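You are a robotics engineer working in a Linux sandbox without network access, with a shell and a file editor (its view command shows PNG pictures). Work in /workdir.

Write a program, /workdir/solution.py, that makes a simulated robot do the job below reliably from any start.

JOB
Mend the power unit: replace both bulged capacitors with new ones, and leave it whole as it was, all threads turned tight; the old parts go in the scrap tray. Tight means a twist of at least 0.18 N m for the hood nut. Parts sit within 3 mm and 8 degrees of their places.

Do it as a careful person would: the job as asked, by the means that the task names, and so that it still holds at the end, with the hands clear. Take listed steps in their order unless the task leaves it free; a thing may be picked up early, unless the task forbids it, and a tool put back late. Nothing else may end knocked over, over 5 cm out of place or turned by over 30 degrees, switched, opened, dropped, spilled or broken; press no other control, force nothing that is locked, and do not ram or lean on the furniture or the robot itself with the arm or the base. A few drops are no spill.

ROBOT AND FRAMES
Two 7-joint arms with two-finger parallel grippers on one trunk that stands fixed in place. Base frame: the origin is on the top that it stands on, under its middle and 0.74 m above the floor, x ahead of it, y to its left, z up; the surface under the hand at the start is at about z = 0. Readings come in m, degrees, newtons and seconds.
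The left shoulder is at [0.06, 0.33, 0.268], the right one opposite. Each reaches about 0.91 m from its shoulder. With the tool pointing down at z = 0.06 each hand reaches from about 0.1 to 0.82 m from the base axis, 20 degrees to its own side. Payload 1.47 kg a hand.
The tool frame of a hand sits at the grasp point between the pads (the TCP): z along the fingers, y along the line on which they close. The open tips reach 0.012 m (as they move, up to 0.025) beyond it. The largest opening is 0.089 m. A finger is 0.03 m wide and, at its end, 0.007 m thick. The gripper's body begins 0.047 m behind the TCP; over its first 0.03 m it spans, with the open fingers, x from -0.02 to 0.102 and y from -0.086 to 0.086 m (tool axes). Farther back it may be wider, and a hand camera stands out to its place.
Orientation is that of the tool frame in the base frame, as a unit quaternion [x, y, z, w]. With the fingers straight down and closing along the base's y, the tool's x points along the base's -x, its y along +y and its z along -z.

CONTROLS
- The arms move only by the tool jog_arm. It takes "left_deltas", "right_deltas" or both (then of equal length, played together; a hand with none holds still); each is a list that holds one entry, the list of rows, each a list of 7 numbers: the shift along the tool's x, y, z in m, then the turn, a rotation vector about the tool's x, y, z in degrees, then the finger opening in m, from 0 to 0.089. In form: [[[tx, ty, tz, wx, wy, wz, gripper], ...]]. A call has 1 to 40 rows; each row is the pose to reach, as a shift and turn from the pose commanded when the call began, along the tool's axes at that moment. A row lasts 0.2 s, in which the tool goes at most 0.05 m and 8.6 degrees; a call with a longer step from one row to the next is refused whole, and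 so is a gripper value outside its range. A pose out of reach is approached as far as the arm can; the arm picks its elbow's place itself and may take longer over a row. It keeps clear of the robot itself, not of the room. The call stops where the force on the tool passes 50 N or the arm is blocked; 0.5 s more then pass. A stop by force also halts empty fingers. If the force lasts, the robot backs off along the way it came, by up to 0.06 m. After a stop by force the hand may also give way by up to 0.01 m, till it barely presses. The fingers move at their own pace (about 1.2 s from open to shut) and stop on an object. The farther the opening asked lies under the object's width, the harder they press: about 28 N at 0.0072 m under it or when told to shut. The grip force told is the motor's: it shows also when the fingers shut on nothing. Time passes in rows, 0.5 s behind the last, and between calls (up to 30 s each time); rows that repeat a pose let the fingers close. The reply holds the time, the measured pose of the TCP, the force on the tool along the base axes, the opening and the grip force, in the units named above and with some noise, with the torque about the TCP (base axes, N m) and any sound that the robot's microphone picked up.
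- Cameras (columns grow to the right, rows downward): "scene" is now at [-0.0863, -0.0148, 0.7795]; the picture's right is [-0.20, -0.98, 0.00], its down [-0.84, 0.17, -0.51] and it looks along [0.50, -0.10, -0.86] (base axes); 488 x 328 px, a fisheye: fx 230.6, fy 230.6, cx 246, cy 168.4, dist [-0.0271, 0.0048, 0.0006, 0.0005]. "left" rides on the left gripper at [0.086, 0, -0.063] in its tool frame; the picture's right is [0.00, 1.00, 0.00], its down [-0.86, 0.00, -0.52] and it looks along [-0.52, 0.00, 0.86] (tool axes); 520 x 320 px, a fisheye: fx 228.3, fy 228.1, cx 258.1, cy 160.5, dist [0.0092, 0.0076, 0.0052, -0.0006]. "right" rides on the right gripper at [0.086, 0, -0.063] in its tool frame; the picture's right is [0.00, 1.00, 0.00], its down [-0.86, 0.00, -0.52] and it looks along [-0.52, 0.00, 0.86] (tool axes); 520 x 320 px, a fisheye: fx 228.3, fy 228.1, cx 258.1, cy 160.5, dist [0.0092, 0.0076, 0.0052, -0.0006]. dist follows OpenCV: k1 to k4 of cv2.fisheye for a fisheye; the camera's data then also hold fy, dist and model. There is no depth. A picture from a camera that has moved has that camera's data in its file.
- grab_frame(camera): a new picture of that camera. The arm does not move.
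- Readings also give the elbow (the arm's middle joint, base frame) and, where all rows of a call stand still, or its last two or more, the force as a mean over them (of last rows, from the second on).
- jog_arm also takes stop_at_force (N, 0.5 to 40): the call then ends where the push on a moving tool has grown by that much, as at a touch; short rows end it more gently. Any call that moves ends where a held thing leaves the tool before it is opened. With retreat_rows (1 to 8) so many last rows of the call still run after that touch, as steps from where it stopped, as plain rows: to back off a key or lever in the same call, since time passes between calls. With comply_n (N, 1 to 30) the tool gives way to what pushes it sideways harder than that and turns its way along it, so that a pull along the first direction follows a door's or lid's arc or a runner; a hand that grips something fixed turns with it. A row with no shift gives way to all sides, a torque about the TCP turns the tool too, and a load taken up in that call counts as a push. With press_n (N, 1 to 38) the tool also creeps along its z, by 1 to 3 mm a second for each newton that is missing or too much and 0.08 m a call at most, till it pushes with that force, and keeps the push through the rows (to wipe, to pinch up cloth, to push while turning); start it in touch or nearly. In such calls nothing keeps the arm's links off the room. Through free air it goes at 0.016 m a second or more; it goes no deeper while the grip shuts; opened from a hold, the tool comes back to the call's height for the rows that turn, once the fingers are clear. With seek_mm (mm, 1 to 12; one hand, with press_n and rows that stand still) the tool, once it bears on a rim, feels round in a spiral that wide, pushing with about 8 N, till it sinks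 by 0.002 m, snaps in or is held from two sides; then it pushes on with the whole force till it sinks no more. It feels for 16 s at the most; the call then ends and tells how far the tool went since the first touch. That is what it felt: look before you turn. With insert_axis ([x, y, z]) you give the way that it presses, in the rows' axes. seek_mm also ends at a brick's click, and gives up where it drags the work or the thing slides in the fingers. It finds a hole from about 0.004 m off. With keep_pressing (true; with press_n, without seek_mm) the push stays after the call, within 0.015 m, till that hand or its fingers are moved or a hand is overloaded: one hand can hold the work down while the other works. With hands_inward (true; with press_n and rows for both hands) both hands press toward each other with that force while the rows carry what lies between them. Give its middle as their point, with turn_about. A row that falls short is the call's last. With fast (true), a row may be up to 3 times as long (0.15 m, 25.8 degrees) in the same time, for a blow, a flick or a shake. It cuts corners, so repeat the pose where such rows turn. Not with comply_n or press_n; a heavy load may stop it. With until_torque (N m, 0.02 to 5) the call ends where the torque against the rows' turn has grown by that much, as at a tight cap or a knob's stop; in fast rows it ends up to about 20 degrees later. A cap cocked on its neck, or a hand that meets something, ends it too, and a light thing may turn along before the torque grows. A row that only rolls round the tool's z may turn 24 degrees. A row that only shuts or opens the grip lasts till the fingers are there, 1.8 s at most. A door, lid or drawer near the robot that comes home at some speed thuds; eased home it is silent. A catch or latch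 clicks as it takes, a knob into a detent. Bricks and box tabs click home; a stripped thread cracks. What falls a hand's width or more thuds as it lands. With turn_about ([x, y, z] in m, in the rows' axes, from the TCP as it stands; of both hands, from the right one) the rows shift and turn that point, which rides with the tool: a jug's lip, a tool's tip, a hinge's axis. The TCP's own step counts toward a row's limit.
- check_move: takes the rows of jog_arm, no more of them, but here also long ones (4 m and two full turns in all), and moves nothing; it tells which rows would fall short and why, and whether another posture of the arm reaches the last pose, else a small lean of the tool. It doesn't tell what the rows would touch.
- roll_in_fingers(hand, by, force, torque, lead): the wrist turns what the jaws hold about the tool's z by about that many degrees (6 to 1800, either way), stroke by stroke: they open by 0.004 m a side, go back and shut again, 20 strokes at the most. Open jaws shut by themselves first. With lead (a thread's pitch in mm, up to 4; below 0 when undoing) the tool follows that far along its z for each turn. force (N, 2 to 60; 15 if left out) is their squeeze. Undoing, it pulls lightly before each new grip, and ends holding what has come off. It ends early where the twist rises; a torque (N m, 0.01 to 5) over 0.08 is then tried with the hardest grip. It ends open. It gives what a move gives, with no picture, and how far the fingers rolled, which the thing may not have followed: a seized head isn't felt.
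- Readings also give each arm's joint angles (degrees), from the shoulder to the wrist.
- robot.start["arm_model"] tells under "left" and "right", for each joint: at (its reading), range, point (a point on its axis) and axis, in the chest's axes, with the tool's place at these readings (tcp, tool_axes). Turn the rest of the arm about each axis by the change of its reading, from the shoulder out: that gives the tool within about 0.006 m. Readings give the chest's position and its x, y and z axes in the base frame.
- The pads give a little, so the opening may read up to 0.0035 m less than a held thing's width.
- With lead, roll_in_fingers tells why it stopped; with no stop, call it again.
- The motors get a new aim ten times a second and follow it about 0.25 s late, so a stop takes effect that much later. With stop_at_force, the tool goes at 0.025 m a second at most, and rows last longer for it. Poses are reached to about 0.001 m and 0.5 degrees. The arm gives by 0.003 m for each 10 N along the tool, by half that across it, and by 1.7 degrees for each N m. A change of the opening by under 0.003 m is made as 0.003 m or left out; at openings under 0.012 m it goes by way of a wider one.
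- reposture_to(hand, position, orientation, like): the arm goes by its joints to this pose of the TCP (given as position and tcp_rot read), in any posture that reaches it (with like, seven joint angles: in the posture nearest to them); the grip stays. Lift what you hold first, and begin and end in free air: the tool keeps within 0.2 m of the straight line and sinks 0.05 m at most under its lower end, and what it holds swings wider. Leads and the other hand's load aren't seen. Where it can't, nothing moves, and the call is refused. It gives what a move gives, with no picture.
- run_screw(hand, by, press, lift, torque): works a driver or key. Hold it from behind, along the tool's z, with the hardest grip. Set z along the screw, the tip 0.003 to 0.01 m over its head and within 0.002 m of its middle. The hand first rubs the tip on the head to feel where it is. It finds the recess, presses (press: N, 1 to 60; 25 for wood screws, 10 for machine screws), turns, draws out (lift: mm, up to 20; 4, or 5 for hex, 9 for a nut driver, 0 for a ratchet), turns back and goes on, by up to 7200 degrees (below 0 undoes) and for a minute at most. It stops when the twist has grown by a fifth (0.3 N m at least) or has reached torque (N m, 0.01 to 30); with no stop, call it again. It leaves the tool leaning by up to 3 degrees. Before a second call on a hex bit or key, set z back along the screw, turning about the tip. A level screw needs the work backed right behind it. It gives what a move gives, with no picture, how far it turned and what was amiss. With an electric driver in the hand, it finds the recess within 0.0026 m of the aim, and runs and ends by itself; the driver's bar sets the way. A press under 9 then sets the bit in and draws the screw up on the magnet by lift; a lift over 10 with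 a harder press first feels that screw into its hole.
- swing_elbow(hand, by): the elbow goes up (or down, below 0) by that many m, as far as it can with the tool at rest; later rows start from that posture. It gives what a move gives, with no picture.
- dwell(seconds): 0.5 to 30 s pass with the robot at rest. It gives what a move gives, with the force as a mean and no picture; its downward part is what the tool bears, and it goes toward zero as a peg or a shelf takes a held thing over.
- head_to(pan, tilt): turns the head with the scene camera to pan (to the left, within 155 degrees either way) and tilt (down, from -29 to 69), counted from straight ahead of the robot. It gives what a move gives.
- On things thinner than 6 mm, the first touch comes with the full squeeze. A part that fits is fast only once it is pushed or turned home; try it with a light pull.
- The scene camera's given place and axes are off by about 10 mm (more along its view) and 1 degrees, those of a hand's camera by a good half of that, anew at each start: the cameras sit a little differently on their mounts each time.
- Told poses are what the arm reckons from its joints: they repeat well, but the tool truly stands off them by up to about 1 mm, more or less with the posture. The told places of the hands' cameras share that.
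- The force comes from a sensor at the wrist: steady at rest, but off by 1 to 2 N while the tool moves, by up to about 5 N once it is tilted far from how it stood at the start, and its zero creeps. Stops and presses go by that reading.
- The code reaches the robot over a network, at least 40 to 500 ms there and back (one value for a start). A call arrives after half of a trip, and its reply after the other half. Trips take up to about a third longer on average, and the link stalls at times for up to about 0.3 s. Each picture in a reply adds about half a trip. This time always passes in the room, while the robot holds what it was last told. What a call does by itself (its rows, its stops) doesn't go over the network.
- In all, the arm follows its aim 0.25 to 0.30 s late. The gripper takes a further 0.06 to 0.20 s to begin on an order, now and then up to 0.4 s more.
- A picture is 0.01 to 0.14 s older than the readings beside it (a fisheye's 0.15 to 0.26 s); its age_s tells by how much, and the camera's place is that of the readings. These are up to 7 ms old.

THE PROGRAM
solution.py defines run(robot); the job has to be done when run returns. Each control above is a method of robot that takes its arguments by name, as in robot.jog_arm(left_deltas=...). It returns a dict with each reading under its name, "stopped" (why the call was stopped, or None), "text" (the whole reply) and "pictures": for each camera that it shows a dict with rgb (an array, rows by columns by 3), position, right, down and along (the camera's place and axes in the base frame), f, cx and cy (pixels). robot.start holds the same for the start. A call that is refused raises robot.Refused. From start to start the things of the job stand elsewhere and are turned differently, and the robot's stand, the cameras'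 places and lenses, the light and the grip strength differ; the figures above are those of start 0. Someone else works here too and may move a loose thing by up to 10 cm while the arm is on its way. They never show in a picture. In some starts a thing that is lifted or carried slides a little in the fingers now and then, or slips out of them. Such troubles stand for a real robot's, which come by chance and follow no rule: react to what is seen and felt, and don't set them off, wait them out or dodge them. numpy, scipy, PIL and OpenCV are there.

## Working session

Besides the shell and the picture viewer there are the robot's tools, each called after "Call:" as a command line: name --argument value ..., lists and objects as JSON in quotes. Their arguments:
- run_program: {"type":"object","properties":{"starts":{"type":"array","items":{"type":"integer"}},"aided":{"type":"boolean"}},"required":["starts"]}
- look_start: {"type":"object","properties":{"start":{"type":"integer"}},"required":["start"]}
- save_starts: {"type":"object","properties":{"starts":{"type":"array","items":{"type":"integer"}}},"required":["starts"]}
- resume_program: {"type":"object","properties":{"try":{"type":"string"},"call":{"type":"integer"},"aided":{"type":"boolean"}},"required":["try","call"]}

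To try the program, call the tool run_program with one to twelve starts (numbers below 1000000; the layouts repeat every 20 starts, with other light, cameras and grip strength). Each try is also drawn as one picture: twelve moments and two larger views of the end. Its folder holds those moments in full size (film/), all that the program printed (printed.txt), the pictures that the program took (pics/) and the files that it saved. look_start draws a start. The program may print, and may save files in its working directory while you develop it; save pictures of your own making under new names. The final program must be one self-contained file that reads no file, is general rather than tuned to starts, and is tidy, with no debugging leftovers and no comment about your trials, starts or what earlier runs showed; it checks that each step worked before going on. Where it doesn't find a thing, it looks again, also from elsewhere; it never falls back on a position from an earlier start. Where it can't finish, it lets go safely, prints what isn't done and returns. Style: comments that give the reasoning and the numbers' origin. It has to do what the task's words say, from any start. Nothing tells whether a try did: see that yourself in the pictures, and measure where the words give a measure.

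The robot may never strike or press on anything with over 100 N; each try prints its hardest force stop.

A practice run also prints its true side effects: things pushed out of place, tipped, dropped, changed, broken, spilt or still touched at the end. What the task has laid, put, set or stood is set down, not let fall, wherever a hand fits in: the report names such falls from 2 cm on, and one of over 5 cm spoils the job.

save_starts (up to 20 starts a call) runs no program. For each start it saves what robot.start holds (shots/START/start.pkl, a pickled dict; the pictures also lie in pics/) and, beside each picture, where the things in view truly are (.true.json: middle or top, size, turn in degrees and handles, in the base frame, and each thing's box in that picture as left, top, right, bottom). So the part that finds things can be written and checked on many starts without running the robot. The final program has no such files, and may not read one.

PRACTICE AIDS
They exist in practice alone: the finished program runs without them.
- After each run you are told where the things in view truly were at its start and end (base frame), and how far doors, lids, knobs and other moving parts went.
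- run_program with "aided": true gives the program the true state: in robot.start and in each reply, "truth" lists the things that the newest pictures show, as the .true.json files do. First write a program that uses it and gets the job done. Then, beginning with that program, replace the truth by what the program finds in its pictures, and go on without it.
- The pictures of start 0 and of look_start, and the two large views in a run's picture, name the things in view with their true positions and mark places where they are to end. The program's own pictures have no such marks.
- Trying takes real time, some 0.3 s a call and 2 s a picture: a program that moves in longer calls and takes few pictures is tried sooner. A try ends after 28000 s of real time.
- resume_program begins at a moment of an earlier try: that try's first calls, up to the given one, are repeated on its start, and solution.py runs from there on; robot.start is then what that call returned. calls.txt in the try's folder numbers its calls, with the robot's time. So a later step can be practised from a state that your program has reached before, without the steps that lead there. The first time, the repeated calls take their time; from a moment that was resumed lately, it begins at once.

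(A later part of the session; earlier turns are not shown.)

```bash
cd /workdir; sed -n 1,470p src/s5_job.py
```

```text
# ---------------------------------------------------------------------------- the job

# A part that is looked for.  height: of its top over what it lies on; step: between the yaws
# that a search tries.  If it comes off the unit, also seat: its top's pose there; above: of the
# grasp point over its top; width: between the shut fingers; opening: of the fingers as they come
# down round it; rest: where it waits, on the free left of the mat; room: half size needed there;
# aside: of the grasp point towards the camera, so that the picture takes in the part's near end.
Part = namedtuple('Part', 'name shape height step seat above width opening rest room aside', defaults=[None] * 6 + [0.0])
NUTS = [Part(name, NUT, NUT_H, 180, Pose([0, stud, HOOD_Z + NUT_H]), 0.0145, 2 * NUT_R, 0.040, (x, 0.296), (0.022, 0.022))
        for name, stud, x in zip(('left nut', 'right nut'), STUDS, (-0.055, 0.045))]
HOOD_PART = Part('hood', HOOD, HOOD_H, 3, Pose([0, 0, HOOD_Z]), 0.028, 0.016, 0.040, (-0.005, 0.205), (0.066, 0.117))
BAR_PART = Part('clamp bar', BAR, BAR_H, 2, Pose([0, 0, BAR_Z]), 0.0187, 0.016, 0.032, (-0.005, 0.336), (0.016, 0.11), 0.018)
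TRAY_PART = Part('tray', TRAY, TRAY_Z - MAT_Z, 5)
HOLDER_PART = Part('holder', HOLDER, HOLDER_Z - MAT_Z, 5)

TRAVEL_Z = 0.135                 # keeps the fingertips 13 mm over the handle, the highest thing
THREAD = 0.006                   # length over which a nut engages
STROKE = 270.0                   # of the wrist, when it turns a nut
TIGHT = 0.24                     # N m read at the wrist: the 0.18 asked for, and thrice the reading's noise
LEANING_YAWS = (150, 135, 120, 105)          # leaning far, the hand must point away from the trunk
CAP_ABOVE = 0.022                # grasp point over a standing capacitor's middle
LYING_TURNS = [lying(towards, roll) for towards in range(0, 180, 10) for roll in (0, 25, -25, 55, -55, 90, -90, 180)]
STANDING_TURNS = [turn('z', yaw) for yaw in range(0, 360, 15)]


def camera_pose(picture):
    u, _, vt = np.linalg.svd(np.column_stack([picture['right'], picture['down'], picture['along']]))
    return Pose(picture['position'], u @ vt)


def stands(cap):
    return abs(cap.R[2, 2]) > 0.7


def at_rest(nut):
    """A nut that is let go ends on its rim or flat; from above, either face looks like its top."""
    if stands(nut):
        return level(nut.p, nut.p[2] + DISC_H * (nut.R[2, 2] < 0), nut.yaw)
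    return Pose(nut.p, lying(heading(nut.R[:, 2])))


class Job:
    def __init__(self, robot):
        self.robot, self.arm = robot, Arm(robot, 'left')
        self.told_mount = self.arm.pose.inverse() @ camera_pose(robot.start['pictures']['left'])
        self.mount = self.told_mount
        self.unit = None         # level pose at table height; y runs along the row of sockets
        self.site = None         # where the unit first stood; the mat and the leaflet go by this
        self.hood_seat = HOOD_PART.seat                                 # in the unit's frame
        self.filled, self.bulged = set(SOCKETS), []
        self.tray = self.holder = None
        self.scrapped = 0.0      # share of the tray's floor that was covered at the last count
        self.loose = {}          # last known pose of each part that is off its seat, by name
        self.load = self.held = None                                    # name, and pose in the tool's frame
        self.haven = None        # (point, yaw) where the load can be put back

    # ------------------------------------------------------------------------ looking

    def look(self):
        picture = self.robot.grab_frame(camera='left')['pictures']['left']
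        return View(picture, camera_pose(picture) @ self.told_mount.inverse(), self.mount, self.arm.width)

    def travel(self, goal, opening=None, over=TRAVEL_Z, exact=False):
        """Up, across at a safe height, and down to the goal."""
        here, route = self.arm.aim, []
        if here.p[2] < over - 0.002:
            route.append(here._replace(p=at_height(here.p, over)))
        across = [at_height(end.p, max(over, end.p[2])) for end in (here, goal)]
        if self.site and apart(*across) > 0.12:
            # The leaflet stands 0.14 m behind the unit's middle: stay in front of it.
            for end, stance in zip(across, (here, goal)):
                if self.site.local(end)[0] > 0.07:
                    route.append(stance._replace(p=self.site([0.05, *self.site.local(end)[1:]])))
        route.append(goal._replace(p=across[1]))
        if goal.p[2] > over - 0.012:
            self.arm.go(*route, goal, opening=opening, exact=exact)
        else:
            self.arm.go(*route, opening=opening)
            self.arm.descend(goal, exact)

    def look_at(self, point, yaw=None, z=TRAVEL_Z, size=0.0):
        """A picture with the point nearly under the camera, clear of the fingers and their shade.

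        The picture ends just behind the camera, so a thing of some size is put further forward."""
        yaw = self.side_yaw(point) if yaw is None else yaw
        height = z + 0.063 - point[2]
        ahead = turn('z', yaw) @ [0.086 - max(0.22 * height, size - 0.2 * height), 0, 0]
        self.travel(Stance(self.within_reach(at_height(point, z) + ahead), yaw))
        return self.look()

    def side_yaw(self, point):
        """Camera towards the robot's right, as for all work in the unit, or as near that as it goes."""
        return self.arm.easy_yaw(point, self.site.yaw + 90, spread=120)

    def within_reach(self, point):
        """The nearest place where the left hand can point straight down, short of the leaflet."""
        x, y, z = self.site.local(point)
        if x > 0.08 and abs(y) < 0.33:
            point = self.site([0.08, y, z])
        out = (point - self.arm.shoulder) * [1, 1, 0]
        return point + out * (np.clip(np.linalg.norm(out), 0.23, 0.68) / np.linalg.norm(out) - 1)

    def places_round(self, near):
        """Where to look for a thing that is not just where it was expected, the nearest first."""
        grid = [self.site([x, y, near[2]]) for x in (-0.02, -0.16) for y in np.arange(-0.45, 0.46, 0.15)]
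        places = [near + self.site.R @ [0, y, 0] for y in (0, -0.1, 0.1)] + sorted(grid, key=lambda p: apart(p, near))
        return [place for place in places if apart(self.within_reach(place), place) < 0.1]

    def over_unit(self, point, margin=0.006):
        return np.all(np.abs(self.unit.local(point)[:2]) < np.add([0.069, 0.122], margin))

    def floors(self, point, margin):
        """Heights that a thing within margin of the point can rest on."""
        x, y, _ = self.site.local(point)
        heights = [MAT_Z] + [0.0] * int(x < -0.19 + margin or abs(y) > 0.36 - margin)
        if self.over_unit(point, margin):
            heights += [BOARD_Z, BOARD_Z + CAP_H] if HOOD_PART.name in self.loose else [HOOD_Z]
        return heights

    def known_pose(self, part):
        return self.loose.get(part.name) or self.unit @ part.seat

    def locate(self, part, expected):
        """Finds a part where it is expected, else round there; returns its pose and a close view."""
        twins = [self.known_pose(nut) for nut in NUTS if part.shape is NUT and nut is not part]

        def wanted(match, quality):
            return match.quality > quality and all(apart(match.pose.p, twin.p) > 0.02 for twin in twins)

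        def confirm(guess):
            view = self.look_at(guess.p, z=max(TRAVEL_Z, guess.p[2] + 0.09), size=part.shape.size)
            match = refine(view, part.shape, guess, rise=0.05 * part.shape.size)
            if match.quality < 0.7 or not stands(guess):                # it may lie askew on something
                match = fit([view], part.shape, match.pose, rise=0.01, tilt=8)
            self.note('locate', part.name, match.quality, match.pose.p * 1000, match.pose.yaw)
            if wanted(match, 0.7):
                return match.pose @ Pose(R=turn('z', 180 * round(wrap(expected.yaw - match.pose.yaw) / 180))), view

        found = confirm(at_rest(expected) if part.shape is NUT else expected)
        turns = [turn('z', yaw) for yaw in range(0, 180, part.step)]
        turns += [lying(towards) for towards in range(0, 360, 15) if part.shape is NUT]
        for place in [] if found else self.places_round(expected.p):
            view = self.look_at(place, z=0.18, size=0.08)
            guesses = [fit([view], part.shape, match.pose, rise=0.004, tilt=0 if stands(match.pose) else 5) for floor in self.floors(place, 0.15)
                       for match in scan(view, part.shape, at_height(place, floor + part.height), 0.15, turns)[:3]]
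            for match in sorted((match for match in guesses if wanted(match, 0.5)), key=lambda match: -match.quality)[:2]:
                found = found or confirm(match.pose)
            if found:
                break
        if not found:
            raise Trouble(f'the {part.name} is not to be found')
        return found

    def locate_tray(self):
        """The first guess, here and for the holder, is its usual place on the mat."""
        pose, view = self.locate(TRAY_PART, self.tray or self.site @ Pose([0, -0.28, TRAY_Z]))
        self.tray = level(pose.p, pose.p[2], pose.yaw)
        return view

    def locate_holder(self):
        pose, view = self.locate(HOLDER_PART, self.holder or self.site @ Pose([-0.08, -0.225, HOLDER_Z]))
        self.holder = level(pose.p, min(self.floors(pose.p, 0.02), key=lambda z: abs(z + HOLDER_PART.height - pose.p[2]))
                            + HOLDER_PART.height, pose.yaw)
        return view

    def blocks(self):
        blocks = unit_blocks(self.unit, self.filled) + (tray_blocks(self.tray) if self.tray else [])
        blocks += [] if HOOD_PART.name in self.loose else hood_blocks(self.unit @ self.hood_seat)
        return blocks + ([Block(self.holder, 0.018, 0.053)] if self.holder else [])

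    def note(self, *words):
        pass

    # ------------------------------------------------------------------------ the unit

    def find_unit(self):
        """Finds the hood, and from it both the unit and the true seat of the camera."""
        turns = [turn('z', yaw) for yaw in range(-90, 90, 3)]
        for y in (0.12, 0.28, -0.04):
            self.travel(Stance(np.array([0.36, y, 0.27]), 180.0))
            view = self.look()
            # Uncalibrated, the camera's height is off by enough to matter to the vents' spacing.
            rough = [scan(view, HOOD, np.array([0.37, y, HOOD_Z + rise]), 0.16, turns)[0] for rise in (-0.01, 0, 0.01)]
            match = best_of(fit([view], HOOD, guess.pose, rise=0.02, tilt=3) for guess in rough)
            self.note('hood', match.quality, match.pose.p * 1000, match.pose.yaw)
            if match.quality > 0.65:
                break
        else:
            raise Trouble('the unit is not to be found')
        hood = level(match.pose.p, HOOD_Z, wrap(match.pose.yaw, 180))
        views = []
        for x, y, yaw in ((0, 0, 255), (-0.03, 0.05, 180), (-0.03, -0.05, 180), (-0.04, 0, 90), (0.04, 0, 90)):
            self.travel(Stance(hood([x, y, 0.095]), hood.yaw + yaw))
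            views.append(self.look())
        mount, hood, misfit = calibrate(views, self.mount, hood)
        self.note('calibrated', misfit, hood.p * 1000, hood.yaw, (mount.p - self.mount.p) * 1000)
        if misfit > 0.7:                                                # pixels; 0.2 to 0.4 is usual
            raise Trouble('the views of the hood do not agree')
        self.mount = mount
        self.unit = self.site = level(hood.p, 0, hood.yaw)

    def unit_face(self):
        """What shows of the unit just now, and where that is in the unit's frame."""
        return (BASE, Pose([0, 0, BASE_Z])) if HOOD_PART.name in self.loose else (HOOD, self.hood_seat)

    def sight_unit(self):
        """Measures the unit anew, wherever within 0.12 m it now stands."""
        shape, seat = self.unit_face()
        for rise in (0.13, 0.17, 0.13):
            face = self.unit @ seat
            view = self.look_at(face.p, 90 + self.unit.yaw, face.p[2] + rise, shape.size)
            match = refine(view, shape, face, rise=0)
            self.note('sight', match.quality, (match.pose.p - face.p) * 1000, match.pose.yaw - face.yaw)
            if match.quality < 0.6:
                turns = [face.R @ turn('z', yaw) for yaw in range(-45, 46, 3)]
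                match = best_of(fit([view], shape, guess.pose) for guess in search(view, shape, face.p, 0.12, turns))
            if match.quality > 0.45:
                self.unit = match.pose @ seat.inverse()
                if match.quality > 0.55 and apart(match.pose.p, face.p) < 0.015:
                    return
        raise Trouble('the unit is not where it was')

    def check_unit(self, view):
        """Makes sure from a close view that the unit has not been moved, and follows a small shift."""
        shape, seat = self.unit_face()
        face = self.unit @ seat
        match = fit([view], shape, face, spin=2)
        shift = apart(match.pose.p, face.p)
        self.note('unit', match.quality, (match.pose.p - face.p) * 1000, match.pose.yaw - face.yaw)
        if match.quality < 0.25 or shift > 0.0025:
            raise Moved('the unit has moved')
        if match.quality > 0.5 and shift > 0.001:                       # less is within the view's error
            self.unit = match.pose @ seat.inverse()

    # ------------------------------------------------------------------------ taking and laying down

    def grip(self, name, pose, stance, width):
        """Down from above with open fingers, and shut; the width tells whether the part is there."""
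        arm = self.arm
        if arm.feel(stance, 7) and arm.pose.p[2] > stance.p[2] + 0.004:
            raise Trouble('the fingers met something on the way down')
        arm.fingers(0)
        if not -0.004 < arm.width - width < 0.003:
            raise Trouble(f'the fingers closed on {arm.width:.3f} m instead of {width:.3f} m')
        arm.holding, self.load, self.haven = width, name, None
        self.held = arm.pose.inverse() @ pose
        self.held.p[1] = 0                                              # the closing fingers centre it

    def recheck(self, shape, view):
        """Finds the load in a picture: it may have slid or swung between the fingers."""
        guess = view.tool @ self.held
        guess = search(view, shape, guess.p, 0.008, [guess.R @ turn('z', yaw) for yaw in (0, -2, 2, -4, 4)])[0].pose
        match = fit([view], shape, guess)
        free = fit([view], shape, match.pose, rise=0.004, tilt=4)
        now, slid = (view.tool.inverse() @ m.pose for m in (match, free))
        self.note('held', match.quality, now.p * 1000, yaw_in_hand(now), 'was', self.held.p * 1000, yaw_in_hand(self.held),
                  'free', free.quality, slid.p * 1000, slid.R[:2, 2] * 57.3)
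        # Height and tilt are less sure from one view, so they count only if they clearly fit better.
        if free.quality > match.quality + 0.12:
            match = free
        if match.quality < 0.4:
            raise Trouble(f'the {self.load} does not sit in the fingers as it should')
        self.held = view.tool.inverse() @ match.pose

    def grip_yaw(self, part, pose):
        """Across a long part; round a flat nut, wherever the fingers have room."""
        arm = self.arm
        if part.shape is not NUT:
            return arm.easy_yaw(pose.p, pose.yaw + 90, 180)
        if not stands(pose):                                            # so that a lean will bring its top up
            yaw = heading(pose.R[:, 2]) + 180
            return arm.easy_yaw(pose.p, yaw, 360 if abs(wrap(yaw - arm.middle_yaw(pose.p))) < WRIST_RANGE else 180)
        yaws = [arm.easy_yaw(pose.p, self.side_yaw(pose.p) + more) for more in (0, 90, -90, 180, 45, -45)]
        return roomiest([(Stance(pose.p + [0, 0, part.above], yaw), part.opening) for yaw in yaws], self.blocks())[1].yaw

    def pick(self, part, pose, view):
        """Takes hold of a located part from above."""
        def grasp(pose, yaw):
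            return Stance(pose.p + turn('z', yaw) @ [-part.aside, 0, part.above], yaw)

        yaw = self.grip_yaw(part, pose)
        self.travel(raised(grasp(pose, yaw), 0.04), part.opening)
        close = self.look()
        match = triangulate([view, close], part.shape, pose)
        self.note('pick', part.name, match.quality, match.pose.p * 1000, match.pose.yaw, match.pose.R[:, 2], collar_shows(close, match.pose))
        # Someone may have moved it since the last picture.
        if fit([close], part.shape, match.pose).quality < 0.4 or match.quality < 0.5:
            raise Trouble(f'the {part.name} is no longer where it was seen')
        stance = grasp(match.pose, yaw if part.shape is NUT else yaw + wrap(match.pose.yaw - pose.yaw))
        pose = match.pose
        if part.shape is NUT and stands(pose) and collar_shows(close, pose) > 0.85:
            # Upside down.  The hand starts from a lean of -10 degrees, for it can only go to 72.
            stance = Stance(pose.p + turn('z', yaw) @ [-0.005, 0, 0.0185], yaw, -10.0)
            pose = pose @ Pose([0, 0, -DISC_H], turn('x', 180))
        self.arm.go(raised(stance, 0.025), exact=True)
        self.grip(part.name, pose, stance, part.width)
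        self.note('gripped', self.held.p * 1000)

    def lower(self, stance, depth=0.004):
        """Lowers the load till it rests, at most depth under the stance; returns how much too high."""
        self.arm.feel(raised(stance, -depth), 3.5, stride=0.002)
        return self.arm.pose.p[2] - stance.p[2]

    def release(self, opening, rise=0.05):
        """Opens the fingers and lifts them clear; returns where the load was left."""
        pose = self.arm.pose @ self.held
        self.load = None
        self.arm.fingers(opening)
        self.arm.go(raised(self.arm.aim, rise))
        return pose

    def lean_down(self, stances, blocks, opening):
        """Sets the load down at the first of the stances that the hand has room and reach for."""
        arm = self.arm
        for stance in stances:
            route = [Stance(at_height(stance.p, TRAVEL_Z), stance.yaw), raised(stance, 0.07)]
            if clearance(tool_pose(stance)(gripper_points(opening)), blocks) > 0.001 and arm.reaches(*route, stance):
                self.travel(route[0])
                arm.go(route[1])
                arm.descend(raised(stance, 0.012), exact=True)
                self.note('stood', stance.yaw, self.lower(stance), arm.force)
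                pose = self.release(opening, 0.07)
                arm.go(route[0])
                return pose
        raise Trouble(f'there is no room to set the {self.load} down')

    def let_go(self):
        """After trouble: sets the load down, where it came from if it can, and lifts the hand clear."""
        arm = self.arm
        try:
            if arm.holding and self.haven:
                self.travel(raised(stance_for(self.held, *self.haven), 0.014), over=0.185)
            if arm.holding:
                arm.feel(arm.aim._replace(p=at_height(arm.aim.p, 0.02)), 4, stride=0.003)
        except Trouble as trouble:
            print(f'setting down: {trouble}')
        if self.load:
            self.loose[self.load], self.load = arm.pose @ self.held, None
        if arm.opening == 0:
            arm.fingers(min(arm.width + 0.010, 0.089))
        if arm.aim.p[2] < TRAVEL_Z:
            arm.go(arm.aim._replace(p=at_height(arm.aim.p, TRAVEL_Z)))
        if arm.aim.lean:
            arm.go(arm.aim._replace(lean=0.0))

    def free_spot(self, wish, half_x, half_y):
        """The bare place nearest to wish (a level pose on the mat) with room for a rectangle."""
        steps = sorted(((x, y) for x in np.arange(-0.09, 0.061, 0.015) for y in np.arange(-0.09, 0.091, 0.015)),
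                       key=lambda step: np.hypot(*step))
        for yaw in (90, 180):
            view = self.look_at(wish.p, self.site.yaw + yaw, 0.22)
            for x, y in steps:
                spot = Pose(wish.p + self.site.R @ [x, y, 0], wish.R)
                if apart(self.within_reach(spot.p), spot.p) < 0.001 and plain(view, spot, half_x, half_y) \
                        and clearance(spot(rectangle(half_x, half_y, 0)), self.blocks()) > 0:
                    return spot
        raise Trouble('there is no room to lay a part down')

    # ------------------------------------------------------------------------ nuts, hood and bar

    def seated(self, part, pose):
        """A nut counts as soon as it is on its stud."""
        offset = self.unit.local(pose.p) - part.seat.p
        if part.shape is NUT:
            return np.hypot(*offset[:2]) < 0.005
        return np.linalg.norm(offset) < 0.003 and abs(wrap(pose.yaw - self.unit.yaw, 180)) < 2

    def take_off(self, part):
        """Moves a part from the unit to a bare place on the mat, turned across the unit's row."""
        arm = self.arm
        spot = self.free_spot(self.site @ level(part.rest, MAT_Z, 90), *part.room)
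        pose = self.known_pose(part)
        if part.name in self.loose or part.shape is not NUT:
            pose, view = self.locate(part, pose)
        if not self.over_unit(pose.p) and pose.p[2] < MAT_Z + part.height + 0.004:
            self.loose[part.name] = pose                                # it fell, and lies well enough
            return
        if part.shape is NUT and self.seated(part, pose):
            self.unscrew(part)
        else:
            self.pick(part, pose, view)
        clear = STUD_Z + 0.004 + part.height + part.above
        if arm.feel(raised(arm.aim, max(clear - arm.aim.p[2], 0.005)), 12):
            raise Trouble(f'the {part.name} does not come off')
        if part.shape is NUT:                                           # whichever way up it is
            stance = Stance(spot.p + [0, 0, part.height + part.above], self.side_yaw(spot.p), arm.aim.lean)
        else:
            stance = stance_for(self.held, spot.p + [0, 0, part.height], arm.easy_yaw(spot.p, spot.yaw - yaw_in_hand(self.held)))
        self.travel(raised(stance, 0.014), over=max(TRAVEL_Z, clear + 0.01))
        self.note('laid', part.name, self.lower(stance, MAT_Z + 0.004))
        self.loose[part.name] = self.release(part.opening)

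    def seat_stance(self, shape, seat):
        """Where the hand is when its load sits on the seat, which is given in the unit's frame."""
        goal = self.unit @ seat
        yaw = self.side_yaw(goal.p) if shape is NUT else self.arm.easy_yaw(goal.p, goal.yaw - yaw_in_hand(self.held))
        return stance_for(self.held, goal.p, yaw)

    def mate(self, shape, seat, entry, home):
        """Brings the load down on pins or studs, aiming by a new picture at each try.

        entry: how far above its seat it first meets them; home(stance) makes the last of the
        way and tells whether it got there."""
        arm = self.arm
        for _ in range(4):
            arm.go(raised(self.seat_stance(shape, seat), entry + 0.006))
            view = self.look()
            self.recheck(shape, view)
            if shape is not HOOD:                                       # the hood hides the unit
                self.check_unit(view)
            stance = self.seat_stance(shape, seat)
            arm.go(raised(stance, entry + 0.003), exact=True)
            if home(stance):
                return
            arm.feel(arm.aim._replace(p=at_height(arm.aim.p, stance.p[2] + entry + 0.006)), 25)
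        raise Trouble(f'the {self.load} does not go in')

    def sink(self, stance):
        """The way home for a part with holes; if it comes to bear on a stud, it feels round for it."""
        arm = self.arm
        if not arm.feel(raised(stance, 0.008), 4, stride=0.003):
            self.lower(stance)
        self.note('sunk', (arm.pose.p - stance.p) * 1000, arm.force)
        if arm.pose.p[2] - stance.p[2] > 0.003:
            arm.press(8, 0.4, seek_mm=3)
            self.note('sought', (arm.pose.p - stance.p) * 1000, arm.force)
        return arm.pose.p[2] - stance.p[2] < 0.003

    def tip_over(self, nut):
        """Turns the held nut by nearly a quarter, from its face to its rim or from there upright.

        At a lean of 72 degrees and 22 mm up, the fingertips and the motor just clear the mat."""
        arm = self.arm
        arm.go(arm.aim._replace(p=at_height(arm.aim.p, TRAVEL_Z)))
        spot = self.free_spot(self.site @ level([-0.14, -0.2], MAT_Z, 0), 0.03, 0.03)
        stances = [Stance(spot.p + [0, 0, 0.022], arm.easy_yaw(spot.p, yaw), 72.0) for yaw in LEANING_YAWS]
        self.loose[nut.name] = self.lean_down(stances, self.blocks(), 0.036)

    def take_upright(self, part):
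        """Picks a loose part up, the right way up; returns False if it is on its seat already."""
        for _ in range(6):
            pose, view = self.locate(part, self.loose[part.name])
            self.loose[part.name] = pose
            if self.seated(part, pose):
                return False
            self.pick(part, pose, view)
            if (self.arm.pose @ self.held).R[2, 2] > 0.7:
                self.haven = pose.p, self.arm.aim.yaw
                return True
            self.tip_over(part)
        raise Trouble(f'the {part.name} cannot be turned upright')

    def put_back(self, part):
        """Sets a part on the studs again, the same way round as it was."""
        if part.shape is not NUT and self.over_unit(self.loose[part.name].p):
            if self.is_back(part):
                return
            self.take_off(part)
        self.sight_unit()
        if self.take_upright(part):
            # A loose nut comes to rest on the start of the thread.
            seat = part.seat @ Pose([0, 0, THREAD * (part.shape is NUT)])
            entry = STUD_Z + part.height - seat.p[2]
            above = raised(self.seat_stance(part.shape, seat), entry + 0.014)
            self.travel(above, over=max(above.p[2], TRAVEL_Z + 0.005))
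            self.mate(part.shape, seat, entry, self.sink)
            self.loose[part.name] = self.release(part.opening, 0.04)
        if not self.is_back(part):
            raise Trouble(f'the {part.name} is not in its place')
```

```bash
cd /workdir; sed -n 471,935p src/s5_job.py
```

```text
    def is_back(self, part):
        """Looks where the part is; if on its seat, it no longer counts as loose."""
        pose, _ = self.locate(part, self.loose[part.name])
        self.note('back', part.name, (self.unit.local(pose.p) - part.seat.p) * 1000, wrap(pose.yaw - self.unit.yaw, 180))
        self.loose[part.name] = pose
        if not self.seated(part, pose):
            return False
        del self.loose[part.name]
        if part is HOOD_PART:
            self.hood_seat = self.unit.inverse() @ level(pose.p, HOOD_Z, self.unit.yaw + wrap(pose.yaw - self.unit.yaw, 180))
        return True

    def straddle(self, nut):
        """Brings the open fingers down round the nut on its stud; returns the grasp point."""
        arm = self.arm
        above = self.unit(nut.seat.p) + [0, 0, 0.045]
        self.travel(Stance(above, self.side_yaw(above)), nut.opening)
        self.check_unit(self.look())
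        stance = Stance(self.unit(nut.seat.p) + [0, 0, nut.above], arm.aim.yaw)
        arm.go(raised(stance, 0.024), exact=True)
        if arm.feel(stance, 7):
            raise Trouble('the fingers met something on the way down')
        return stance.p

    def wind_up(self, point, way):
        """Rows that open, roll back and shut on the nut, and the stance where the stroke ends.

        way is 1 to undo and -1 to do up; the stroke follows the thread's lead."""
        arm = self.arm
        start = Stance(point, arm.middle_yaw(point) - way * STROKE / 2)
        end = Stance(point + [0, 0, way * STROKE / 360 * PITCH], start.yaw + way * STROKE)
        arm.holding = None
        return [(arm.aim, 0.034)] + arm.line(arm.aim, start, 0.034) + [(start, 0)], end

    def unscrew(self, nut):
        """Turns the nut off stroke by stroke, till a light pull finds it free; ends holding it."""
        arm = self.arm
        point = self.straddle(nut)
        for stroke in range(14):
            risen = stroke * STROKE / 360 * PITCH
            rows, end = self.wind_up(point + [0, 0, min(risen, THREAD - 0.0005)], 1)
            if arm.play(rows + arm.line(rows[-1][0], end, 0)) or abs(arm.width - nut.width) > 0.004:
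                raise Trouble('the nut is not in the fingers')
            if risen > THREAD - PITCH:
                arm.holding, self.load, self.haven = nut.width, nut.name, None
                self.held = Pose([0, 0, nut.above], np.diag([-1.0, 1.0, -1.0]))
                if not arm.feel(raised(end, 0.006), 5, stride=0.0015):
                    return
        raise Trouble('the nut does not come free')

    def run_down(self, nut):
        """Turns the nut on stroke by stroke; returns whether it came tight."""
        arm = self.arm
        point = self.straddle(nut) + [0, 0, 0.001]
        zero = arm.torque[2]
        for stroke in range(14):
            rows, end = self.wind_up(point, -1)
            if arm.play(rows) or abs(arm.width - nut.width) > 0.004:
                raise Trouble('the nut is not in the fingers')
            stopped = arm.play(arm.line(arm.aim, end, 0), until_torque=0.1)
            self.note('stroke', stroke, arm.aim.yaw - end.yaw, arm.force, arm.torque)
            if stopped and arm.aim.yaw - end.yaw > 30:
                # A stop lets the wrist spring back, so the twist is read in small steps without
                # one.  It grows by 0.02 N m a degree, and the fingers slip at about 0.5 N m.
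                twists = [0]
                while len(twists) < 13 and max(twists) < TIGHT + 0.06:
                    arm.play([(arm.aim._replace(yaw=arm.aim.yaw - 3), 0)] * 3)
                    twists.append(arm.torque[2] - zero)
                self.note('twists', zero, twists)
                if max(twists) > TIGHT:
                    return True
        return False

    def tighten(self, nut):
        """A crossed thread is tight too, so the fingertips then feel whether the nut is down."""
        arm = self.arm
        if nut.name in self.loose:
            self.put_back(nut)
        tight = self.run_down(nut)
        down = arm.aim._replace(p=at_height(arm.aim.p, HOOD_Z + NUT_H + REACH_OF_TIPS))
        arm.fingers(nut.opening)
        arm.go(raised(down, 0.010))
        arm.fingers(0.014)
        proud = self.lower(down)
        self.note('proud', proud * 1000)
        arm.go(raised(down, 0.025))
        if not tight or proud > THREAD / 2:
            self.take_off(nut)
            raise Trouble(f'the {nut.name} did not run true on its thread')

    # ------------------------------------------------------------------------ loose capacitors

    def cap_in(self, views, point, reach):
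        """The capacitor that best explains the views near the point, with its top the right way."""
        floors = [floor for floor in self.floors(point, 0.02) if floor <= BOARD_Z]
        states = [(floor + CAP_R, LYING_TURNS) for floor in floors if floor] + [(HOLDER_Z + CAP_H / 2, STANDING_TURNS)]
        match = best_of(fit(views, CAP, search(view, CAP, at_height(point, z), reach, turns)[0].pose, rise=0.006, tilt=8)
                        for z, turns in states for view in views)
        cap = match.pose
        if stands(cap):
            return match
        # One end may lie up on something.
        across = np.cross(cap.R[:, 2], [0, 0, 1])
        tipped = [Rotation.from_rotvec(across * angle, degrees=True).as_matrix() @ cap.R for angle in (-14, 14)]
        match = best_of([match] + [fit(views, CAP, search(view, CAP, at_height(cap.p, MAT_Z + CAP_R + 0.005), 0.008, [R])[0].pose,
                                       rise=0.006, tilt=8) for R in tipped for view in views])
        cap = match.pose
        self.note('free', match.quality, cap.p * 1000, cap.R[:, 2])
        if abs(cap.R[2, 2]) < np.sin(np.radians(10)):
            # A smaller slope cannot be told from above, and nothing here is thin enough to cause it.
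            floor = min(floors + [HOLDER_Z], key=lambda floor: abs(floor + CAP_R - cap.p[2]))
            cap = fit(views, CAP, Pose(at_height(cap.p, floor + CAP_R), lying(heading(cap.R[:, 2]), -heading(cap.R[2])))).pose
        ends = [pins_show(views, cap, end) for end in (-1, 1)]
        self.note('pins', ends)
        if ends[1] > ends[0]:
            cap = fit(views, CAP, cap @ Pose(R=turn('x', 180))).pose
        return match._replace(pose=cap)

    def cap_guesses(self, view, place):
        """What might be loose capacitors in a view, the likeliest first."""
        rough = [lying(towards, roll) for towards in range(0, 180, 15) for roll in (0, 60, -60, 180)]
        states = [(MAT_Z + CAP_R, rough), (HOLDER_Z + CAP_H / 2, STANDING_TURNS[::3])]
        states += [(BOARD_Z + CAP_R, rough)] * int(self.fell_in_unit())
        guesses = [fit([view], CAP, match.pose, rise=0.003, tilt=5) for z, turns in states
                   for match in [match for match in scan(view, CAP, at_height(place, z), 0.15, turns)
                                 if self.could_be_loose(view, match.pose)][:6]]
        found = []
        for match in sorted(guesses, key=lambda match: -match.evidence):
            if match.quality > 0.45 and all(apart(match.pose.p, other.pose.p) > 0.022 for other in found):
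                found.append(match)
        return found

    def fell_in_unit(self):
        return 'capacitor' in self.loose and self.over_unit(self.loose['capacitor'].p, 0.05)

    def could_be_loose(self, view, cap):
        """Leaves out the unit's own parts, the tray's contents, the leaflet and the dark fingers."""
        sight = view.tool.local(cap.p) - self.mount.p
        in_tray = np.all(np.abs(self.tray.local(cap.p)[:2]) < [0.046, 0.063])
        own = any(apart(cap.p, self.unit([0, y, 0])) < 0.018 for y in self.filled) if self.fell_in_unit() else self.over_unit(cap.p)
        return not own and not in_tray and -sight[0] < 0.72 * sight[2] and self.site.local(cap.p)[0] < 0.13

    def is_bulged(self, cap):
        """Looks at the top of a loose capacitor, from beyond that end."""
        point = at_height(cap.p + 0.045 * cap.R[:, 2], TRAVEL_Z)
        self.travel(Stance(self.within_reach(point), self.arm.easy_yaw(point, heading(cap.R[:, 2]) + 180)))
        return stained([self.look()], cap) > 0.2

    def find_loose(self, bulged):
        """A loose capacitor, old or new, and the blocks round it; one that stands goes first."""
        self.locate_tray()
        view, tried = self.locate_holder(), []
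        near = at_height(self.loose.get('capacitor', self.holder).p, HOLDER_Z)
        for count, place in enumerate(self.places_round(near)):
            if count or apart(place, self.holder.p) > 0.02:
                view = self.look_at(place, z=0.16)
            guesses = self.cap_guesses(view, place)
            self.note('guesses', [(round(g.quality, 2), round(g.evidence), np.round(g.pose.p * 1000)) for g in guesses])
            for guess in sorted(guesses, key=lambda guess: apart(guess.pose.p, near) if bulged else not self.in_holder(guess.pose, 0.008))[:3]:
                if any(apart(point, guess.pose.p) < 0.01 for point in tried):
                    continue
                tried.append(guess.pose.p)
                # Two close views at right angles give the whole pose.
                views = [self.look_at(guess.pose.p, self.side_yaw(guess.pose.p) + more, 0.125) for more in (90, 0)]
                match = self.cap_in(views, guess.pose.p, 0.02)
                self.note('cap', match.quality, match.pose.p * 1000, match.pose.R[:, 2], match.pose.yaw)
                if match.quality > (0.45 if bulged else 0.6) and (not bulged or self.is_bulged(match.pose)):
                    cap = match.pose
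                    if stands(cap):                                     # its stripe does not show from above
                        cap = turned_to(cap, self.side_yaw(cap.p) + 180)
                    self.loose['capacitor'] = cap
                    others = [other.pose for other in self.cap_guesses(views[1], cap.p)
                              if apart(other.pose.p, cap.p) > 0.02 and other.quality > 0.7]
                    return cap, self.blocks() + [cap_block(other) for other in others]
        raise Trouble('no such capacitor is to be found')

    def in_holder(self, cap, within=0.004):
        return stands(cap) and any(apart(cap.p, self.holder([0, y, 0])) < within for y in HOLES)

    def take_standing(self, cap):
        """Grips a standing capacitor from above, with the camera on its stripe if the wrist can."""
        arm, views = self.arm, []
        for _ in range(4):
            self.travel(Stance(cap.p + [0, 0, CAP_ABOVE + 0.04], arm.easy_yaw(cap.p, cap.yaw + 180)), 0.037)
            views.append(self.look())
            guess = search(views[-1], CAP, cap.p, 0.005, [cap.R @ R for R in STANDING_TURNS])[0].pose
            guess = turned_to(guess, stripe_heading(views, guess))
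            if self.in_holder(guess, 0.006):                            # then it rests on its flat underside
                match = fit(views, CAP, level(guess.p, self.holder.p[2] + CAP_H / 2, guess.yaw))
            else:
                match = fit(views, CAP, guess, rise=0.003, tilt=4)
            self.note('standing', match.quality, match.pose.p * 1000, match.pose.yaw, guess.yaw)
            if fit(views[-1:], CAP, match.pose).quality < 0.4:
                raise Trouble('the capacitor is no longer where it was seen')
            turned, cap = wrap(match.pose.yaw - cap.yaw), match.pose
            if abs(turned) < 15:
                break
        stance = Stance(cap([0, 0, CAP_ABOVE]), arm.easy_yaw(cap.p, cap.yaw + 180))
        arm.go(raised(stance, 0.03), exact=True)
        self.grip('capacitor', cap, stance, 2 * CAP_R)
        return cap

    def take_lying(self, cap, blocks, leaning):
        """Grips a lying capacitor across its body if the fingers have room; returns whether they had.

        leaning: the hand leans 20 degrees towards its top, so that at 70 it would stand upright."""
        arm = self.arm
        towards, pitch = heading(cap.R[:, 2]), np.degrees(np.arcsin(cap.R[2, 2]))
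        yaw = arm.easy_yaw(cap.p, towards + 180, 360 if leaning else 180)
        grasps = side_grasps(cap, yaw, pitch - 20, (0.006, 0.011, 0.003)) if leaning else side_grasps(cap, yaw, 0.0, (0, 0.008, -0.008))
        room, stance, opening = roomiest(grasps, blocks)
        self.note('room', leaning, room, wrap(yaw - towards, 180), opening)
        above = Stance(at_height(cap.p, TRAVEL_Z), yaw)
        if abs(wrap(yaw - towards, 180)) > 1 or room < 0.002 or not arm.reaches(above, raised(stance, 0.05), stance):
            return False
        self.travel(above, opening)
        arm.go(raised(stance, 0.05))
        match = fit([self.look()], CAP, cap, tilt=1)
        self.note('pregrasp', match.quality, (match.pose.p - cap.p) * 1000)
        if match.quality < 0.35 or apart(match.pose.p, cap.p) > 0.003:
            raise Trouble('the capacitor is no longer where it was seen')
        arm.go(raised(stance, 0.03), exact=True)
        self.grip('capacitor', cap, stance, 2 * CAP_R)
        arm.go(raised(stance, 0.05), above)
        return True

    def drag_clear(self, cap, blocks):
        """Slides a hemmed-in capacitor to where the fingers fit, their tips riding on its back."""
        arm = self.arm
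        yaw = arm.easy_yaw(cap.p, heading(cap.R[:, 2]), 180)
        outline = cap_block(cap)
        body = at_height(outline.top.p, cap.p[2]) + chop(rectangle(outline.half_x, outline.half_y, 0), 0.004)[:, 0] @ outline.top.R.T
        moves = []
        for length in (0.015, 0.03, 0.045, 0.06):
            for angle in range(0, 360, 30):
                shift = outline.top.R @ turn('z', angle) @ [length, 0, 0]
                way = min(clearance(body + shift * share, blocks) for share in (0.2, 0.4, 0.6, 0.8, 1))
                room = roomiest(side_grasps(Pose(cap.p + shift, cap.R), yaw, 0, [0]), blocks)[0]
                spare = clearance(body + shift, blocks)
                moves.append((min(way - clearance(body, blocks), 0) * 3 + room + min(spare, 0.018) / 5 - length / 100, shift))
        shift = max(moves, key=lambda move: move[0])[1]
        self.note('drag', shift * 1000)
        stance = Stance(cap.p + [0, 0, 0.011 + REACH_OF_TIPS], yaw)
        self.travel(raised(stance, 0.012), 0.012, exact=True)
        if arm.feel(raised(stance, -0.004), 3, stride=0.002):
            arm.play(arm.line(arm.aim, arm.aim._replace(p=arm.aim.p + shift), 0.012, 0.003), press_n=5)
            arm.aim = arm.aim._replace(p=arm.pose.p)
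        arm.go(raised(arm.aim, 0.04))
        self.loose['capacitor'] = Pose(cap.p + shift, cap.R)

    # ------------------------------------------------------------------------ old capacitors

    def socket(self, y):
        """A seated capacitor's pose in the unit's frame; every stripe faces the same end."""
        return level([0, y], BOARD_Z + CAP_H / 2, -90)

    def tell_bulged(self):
        self.sight_unit()
        views = [self.look_at(self.unit([0, y, BOARD_Z + CAP_H]), self.unit.yaw + 180, 0.15) for y in (0.044, -0.044)]
        stains = {y: stained(views, self.unit @ self.socket(y)) for y in SOCKETS}
        self.note('stains', stains)
        ranked = sorted(SOCKETS, key=stains.get, reverse=True)
        if stains[ranked[1]] < 2 * stains[ranked[2]] + 0.05:
            raise Trouble('it is not clear which capacitors are bulged')
        self.bulged = sorted(ranked[:2])
        self.scrapped = self.tray_share(self.locate_tray())

    def tray_floor(self, x=0.0, y=0.0):
        return self.tray @ Pose([x, y, TRAY_FLOOR_Z - TRAY_Z])

    def tray_share(self, view):
        share = covered(view, self.tray_floor(), 0.04, 0.056)
        self.note('tray share', share)
        return share

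    def tray_gained(self):
        """Whether one more capacitor lies in the tray; each hides a tenth of its floor or more."""
        share = self.tray_share(self.locate_tray())
        if share < self.scrapped + 0.04:
            return False
        self.scrapped = share
        self.loose.pop('capacitor', None)
        return True

    def pull(self, y, bulged=True):
        """Draws a capacitor straight out of its socket, which takes about 9 N."""
        arm = self.arm
        self.travel(Stance(self.unit([0, y, 0.108]), self.unit.yaw + 90), 0.035)
        view = self.look()
        self.check_unit(view)
        cap = self.unit @ self.socket(y)
        self.note('old', fit([view], CAP, cap).quality, stained([view], cap))
        if bulged and stained([view], cap) < 0.2:
            if 'capacitor' in self.loose:                               # it came out before it slipped
                self.filled.discard(y)
            raise Moved('the bulged capacitor is not where it was')
        stance = Stance(cap.p + [0, 0, CAP_ABOVE], cap.yaw + 180)
        arm.descend(raised(stance, 0.03), exact=True)
        self.grip('capacitor', cap, stance, 2 * CAP_R)
        if arm.feel(raised(stance, 0.02), 25, stride=0.003):
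            raise Trouble('the capacitor does not come out')
        self.filled.discard(y)

    def retrieve(self):
        """Picks up an old capacitor that has fallen."""
        for _ in range(4):
            cap, blocks = self.find_loose(bulged=True)
            if stands(cap):
                return self.take_standing(cap)
            if self.take_lying(cap, blocks, leaning=False):
                return cap
            self.drag_clear(cap, blocks)
        raise Trouble('the fallen capacitor cannot be gripped')

    def scrap(self):
        """Sets the held capacitor down on the barer half of the tray's floor."""
        arm = self.arm
        self.travel(Stance(at_height(self.tray.p, 0.155), self.side_yaw(self.tray.p)), over=0.155)
        view = self.locate_tray()
        spot = min((self.tray_floor(y=y) for y in (0.029, -0.029)), key=lambda spot: covered(view, spot, 0.035, 0.02))
        upright = stands(arm.pose @ self.held)
        yaw = arm.easy_yaw(spot.p, spot.yaw + 90 * upright, 180)
        point = spot.p + [0, 0, PIN_H + CAP_H / 2 if upright else CAP_R]
        if upright:
            # It cannot stand on its pins and tips over to its left, so it is given room there.
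            point -= 0.02 * (tool_pose(Stance(point, yaw)) @ self.held).R[:, 1]
        stance = stance_for(self.held, point, yaw, 0.0)
        self.travel(raised(stance, 0.02))
        self.note('scrap', self.lower(stance))
        self.loose['capacitor'] = self.release(0.036)

    def remove_cap(self, index):
        y = self.bulged[index]
        if y in self.filled:
            self.pull(y)
        elif self.tray_gained():
            return
        else:
            self.retrieve()
        self.scrap()
        if not self.tray_gained():
            raise Trouble('the old capacitor is not in the tray')

    # ------------------------------------------------------------------------ new capacitors

    def stand_in_holder(self, blocks):
        """Stands the held capacitor in a free hole of the holder; returns its pose there."""
        arm = self.arm
        view = self.locate_holder()
        holes = [self.holder @ Pose([0, y, 0]) for y in HOLES]
        self.note('holes', [fit([view], HOLE, hole).quality for hole in holes])
        holes = sorted((hole.p + [0, 0, CAP_H / 2] for hole in holes if fit([view], HOLE, hole).quality > 0.6),
                       key=lambda hole: -apart(hole, self.unit.p))
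        upright = stance_for(self.held, np.zeros(3), 0).lean < 30
        yaws = [self.unit.yaw - 90 - yaw_in_hand(self.held)] if upright else LEANING_YAWS
        cap = self.lean_down([stance_for(self.held, hole, arm.easy_yaw(hole, yaw)) for hole in holes for yaw in yaws], blocks, 0.036)
        self.loose['capacitor'] = level(cap.p, holes[0][2], cap.yaw)
        return self.loose['capacitor']

    def lay_aside(self, spot):
        """Lays the held capacitor down where it can be taken with a leaning hand."""
        arm = self.arm
        towards = heading((tool_pose(Stance(np.zeros(3), 0.0)) @ self.held).R[:, 2])
        stance = stance_for(self.held, spot.p + [0, 0, CAP_R], arm.easy_yaw(spot.p, self.site.yaw - 90 - towards), 0.0)
        self.travel(raised(stance, 0.014))
        self.note('aside', self.lower(stance, MAT_Z + 0.004))
        self.loose['capacitor'] = self.release(0.036)

    def standing_spare(self):
        """Finds a spare and, if it lies, stands it in the holder."""
        for _ in range(6):
            cap, blocks = self.find_loose(bulged=False)
            if stands(cap):
                return cap, blocks
            if self.take_lying(cap, blocks, leaning=True):
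                return self.stand_in_holder(blocks), blocks
            if self.take_lying(cap, blocks, leaning=False):
                self.lay_aside(self.free_spot(self.site @ level([-0.135, -0.08], MAT_Z, 0), 0.035, 0.04))
            else:
                self.drag_clear(cap, blocks)
        raise Trouble('no spare capacitor could be stood up')

    def take_spare(self):
        """Ends with a new capacitor held from above, its stripe towards the camera."""
        cap, blocks = self.standing_spare()
        for _ in range(3):
            cap = self.take_standing(cap)
            if self.in_holder(cap) and abs(wrap(yaw_in_hand(self.held) - 180)) < 10:
                self.haven = cap.p, self.arm.aim.yaw
                return
            cap = self.stand_in_holder(blocks)
        raise Trouble('the spare capacitor cannot be gripped square')

    def push_home(self, stance):
        """The pins slide from 10 N on; if they bear on the socket's face, they feel round for it."""
        arm = self.arm
        arm.feel(raised(stance, 0.003), 3, stride=0.0015)
        self.note('touch', (arm.pose.p - stance.p) * 1000, arm.force)
        arm.press(18, 1.8, comply_n=1)
        self.note('pushed', (arm.pose.p - stance.p) * 1000, arm.force)
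        if arm.pose.p[2] - stance.p[2] > 0.002:
            arm.press(18, 0.4, seek_mm=3)
            self.note('sought', (arm.pose.p - stance.p) * 1000, arm.force)
        return arm.pose.p[2] - stance.p[2] < 0.002

    def install_cap(self, index):
        y = self.bulged[index]
        seat = self.socket(y)
        self.sight_unit()
        if y in self.filled:                                            # an earlier try left it there askew
            self.pull(y, bulged=False)
            self.stand_in_holder(self.blocks())
        self.take_spare()
        self.recheck(HELD_CAP, self.look())
        self.travel(raised(self.seat_stance(HELD_CAP, seat), 0.06), over=0.155)
        self.arm.descend(raised(self.seat_stance(HELD_CAP, seat), PIN_H + 0.006))
        self.mate(HELD_CAP, seat, PIN_H, self.push_home)
        self.release(0.035, 0.04)
        self.filled.add(y)
        self.loose.pop('capacitor', None)
        match = fit([self.look()], CAP, self.unit @ seat, rise=0.004, tilt=3)
        self.note('new', match.quality, (self.unit.local(match.pose.p) - seat.p) * 1000, match.pose.yaw - self.unit.yaw, match.pose.R[:2, 2] * 57.3)
        if match.quality < 0.35 or np.linalg.norm(self.unit.local(match.pose.p) - seat.p) > 0.004:
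            raise Trouble('the new capacitor does not sit right')

    # ------------------------------------------------------------------------ all of it

    def park_right_arm(self):
        """Out to its own side, turning with the shoulder so that the wrist stays as it is."""
        arm = Arm(self.robot, 'right')
        up = Stance(np.array([0.3, arm.aim.p[1], 0.36]), arm.aim.yaw)
        arm.go(arm.aim._replace(p=at_height(arm.aim.p, 0.36)), up, Stance(np.array([0.2, -0.6, 0.36]), arm.aim.yaw - 90))

    def withdraw(self):
        """High over the front of the unit."""
        self.travel(Stance(self.site([-0.02, -0.05, 0.22]), self.site.yaw + 90))

    def attempt(self, step, *arguments, tries=5):
        """Runs a step, which must be able to start from whatever an earlier try left behind."""
        moved = False
        for left in reversed(range(tries)):
            try:
                if self.site and abs(self.arm.joints[2]) > 30:          # straight moves let the elbow wander
                    self.withdraw()
                    self.arm.straighten()
                if moved:
                    self.sight_unit()
                return step(*arguments)
            except Trouble as trouble:
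                print(f'{step.__name__.replace("_", " ")}: {trouble}')
                moved = isinstance(trouble, Moved)
                self.let_go()
                if not left:
                    raise

    def steps(self):
        """(what, how, with what), in the leaflet's order."""
        return [('clear the right arm away', self.park_right_arm), ('find the unit', self.find_unit),
                *[(f'take the {part.name} off', self.take_off, part) for part in (*NUTS, HOOD_PART, BAR_PART)],
                ('tell the bulged capacitors', self.tell_bulged),
                *[(f'scrap bulged capacitor {k + 1}', self.remove_cap, k) for k in range(2)],
                *[(f'fit new capacitor {k + 1}', self.install_cap, k) for k in range(2)],
                *[(f'put the {part.name} back', self.put_back, part) for part in (BAR_PART, HOOD_PART, *NUTS)],
                *[(f'tighten the {nut.name}', self.tighten, nut) for nut in NUTS],
                ('withdraw the hand', self.withdraw)]
```

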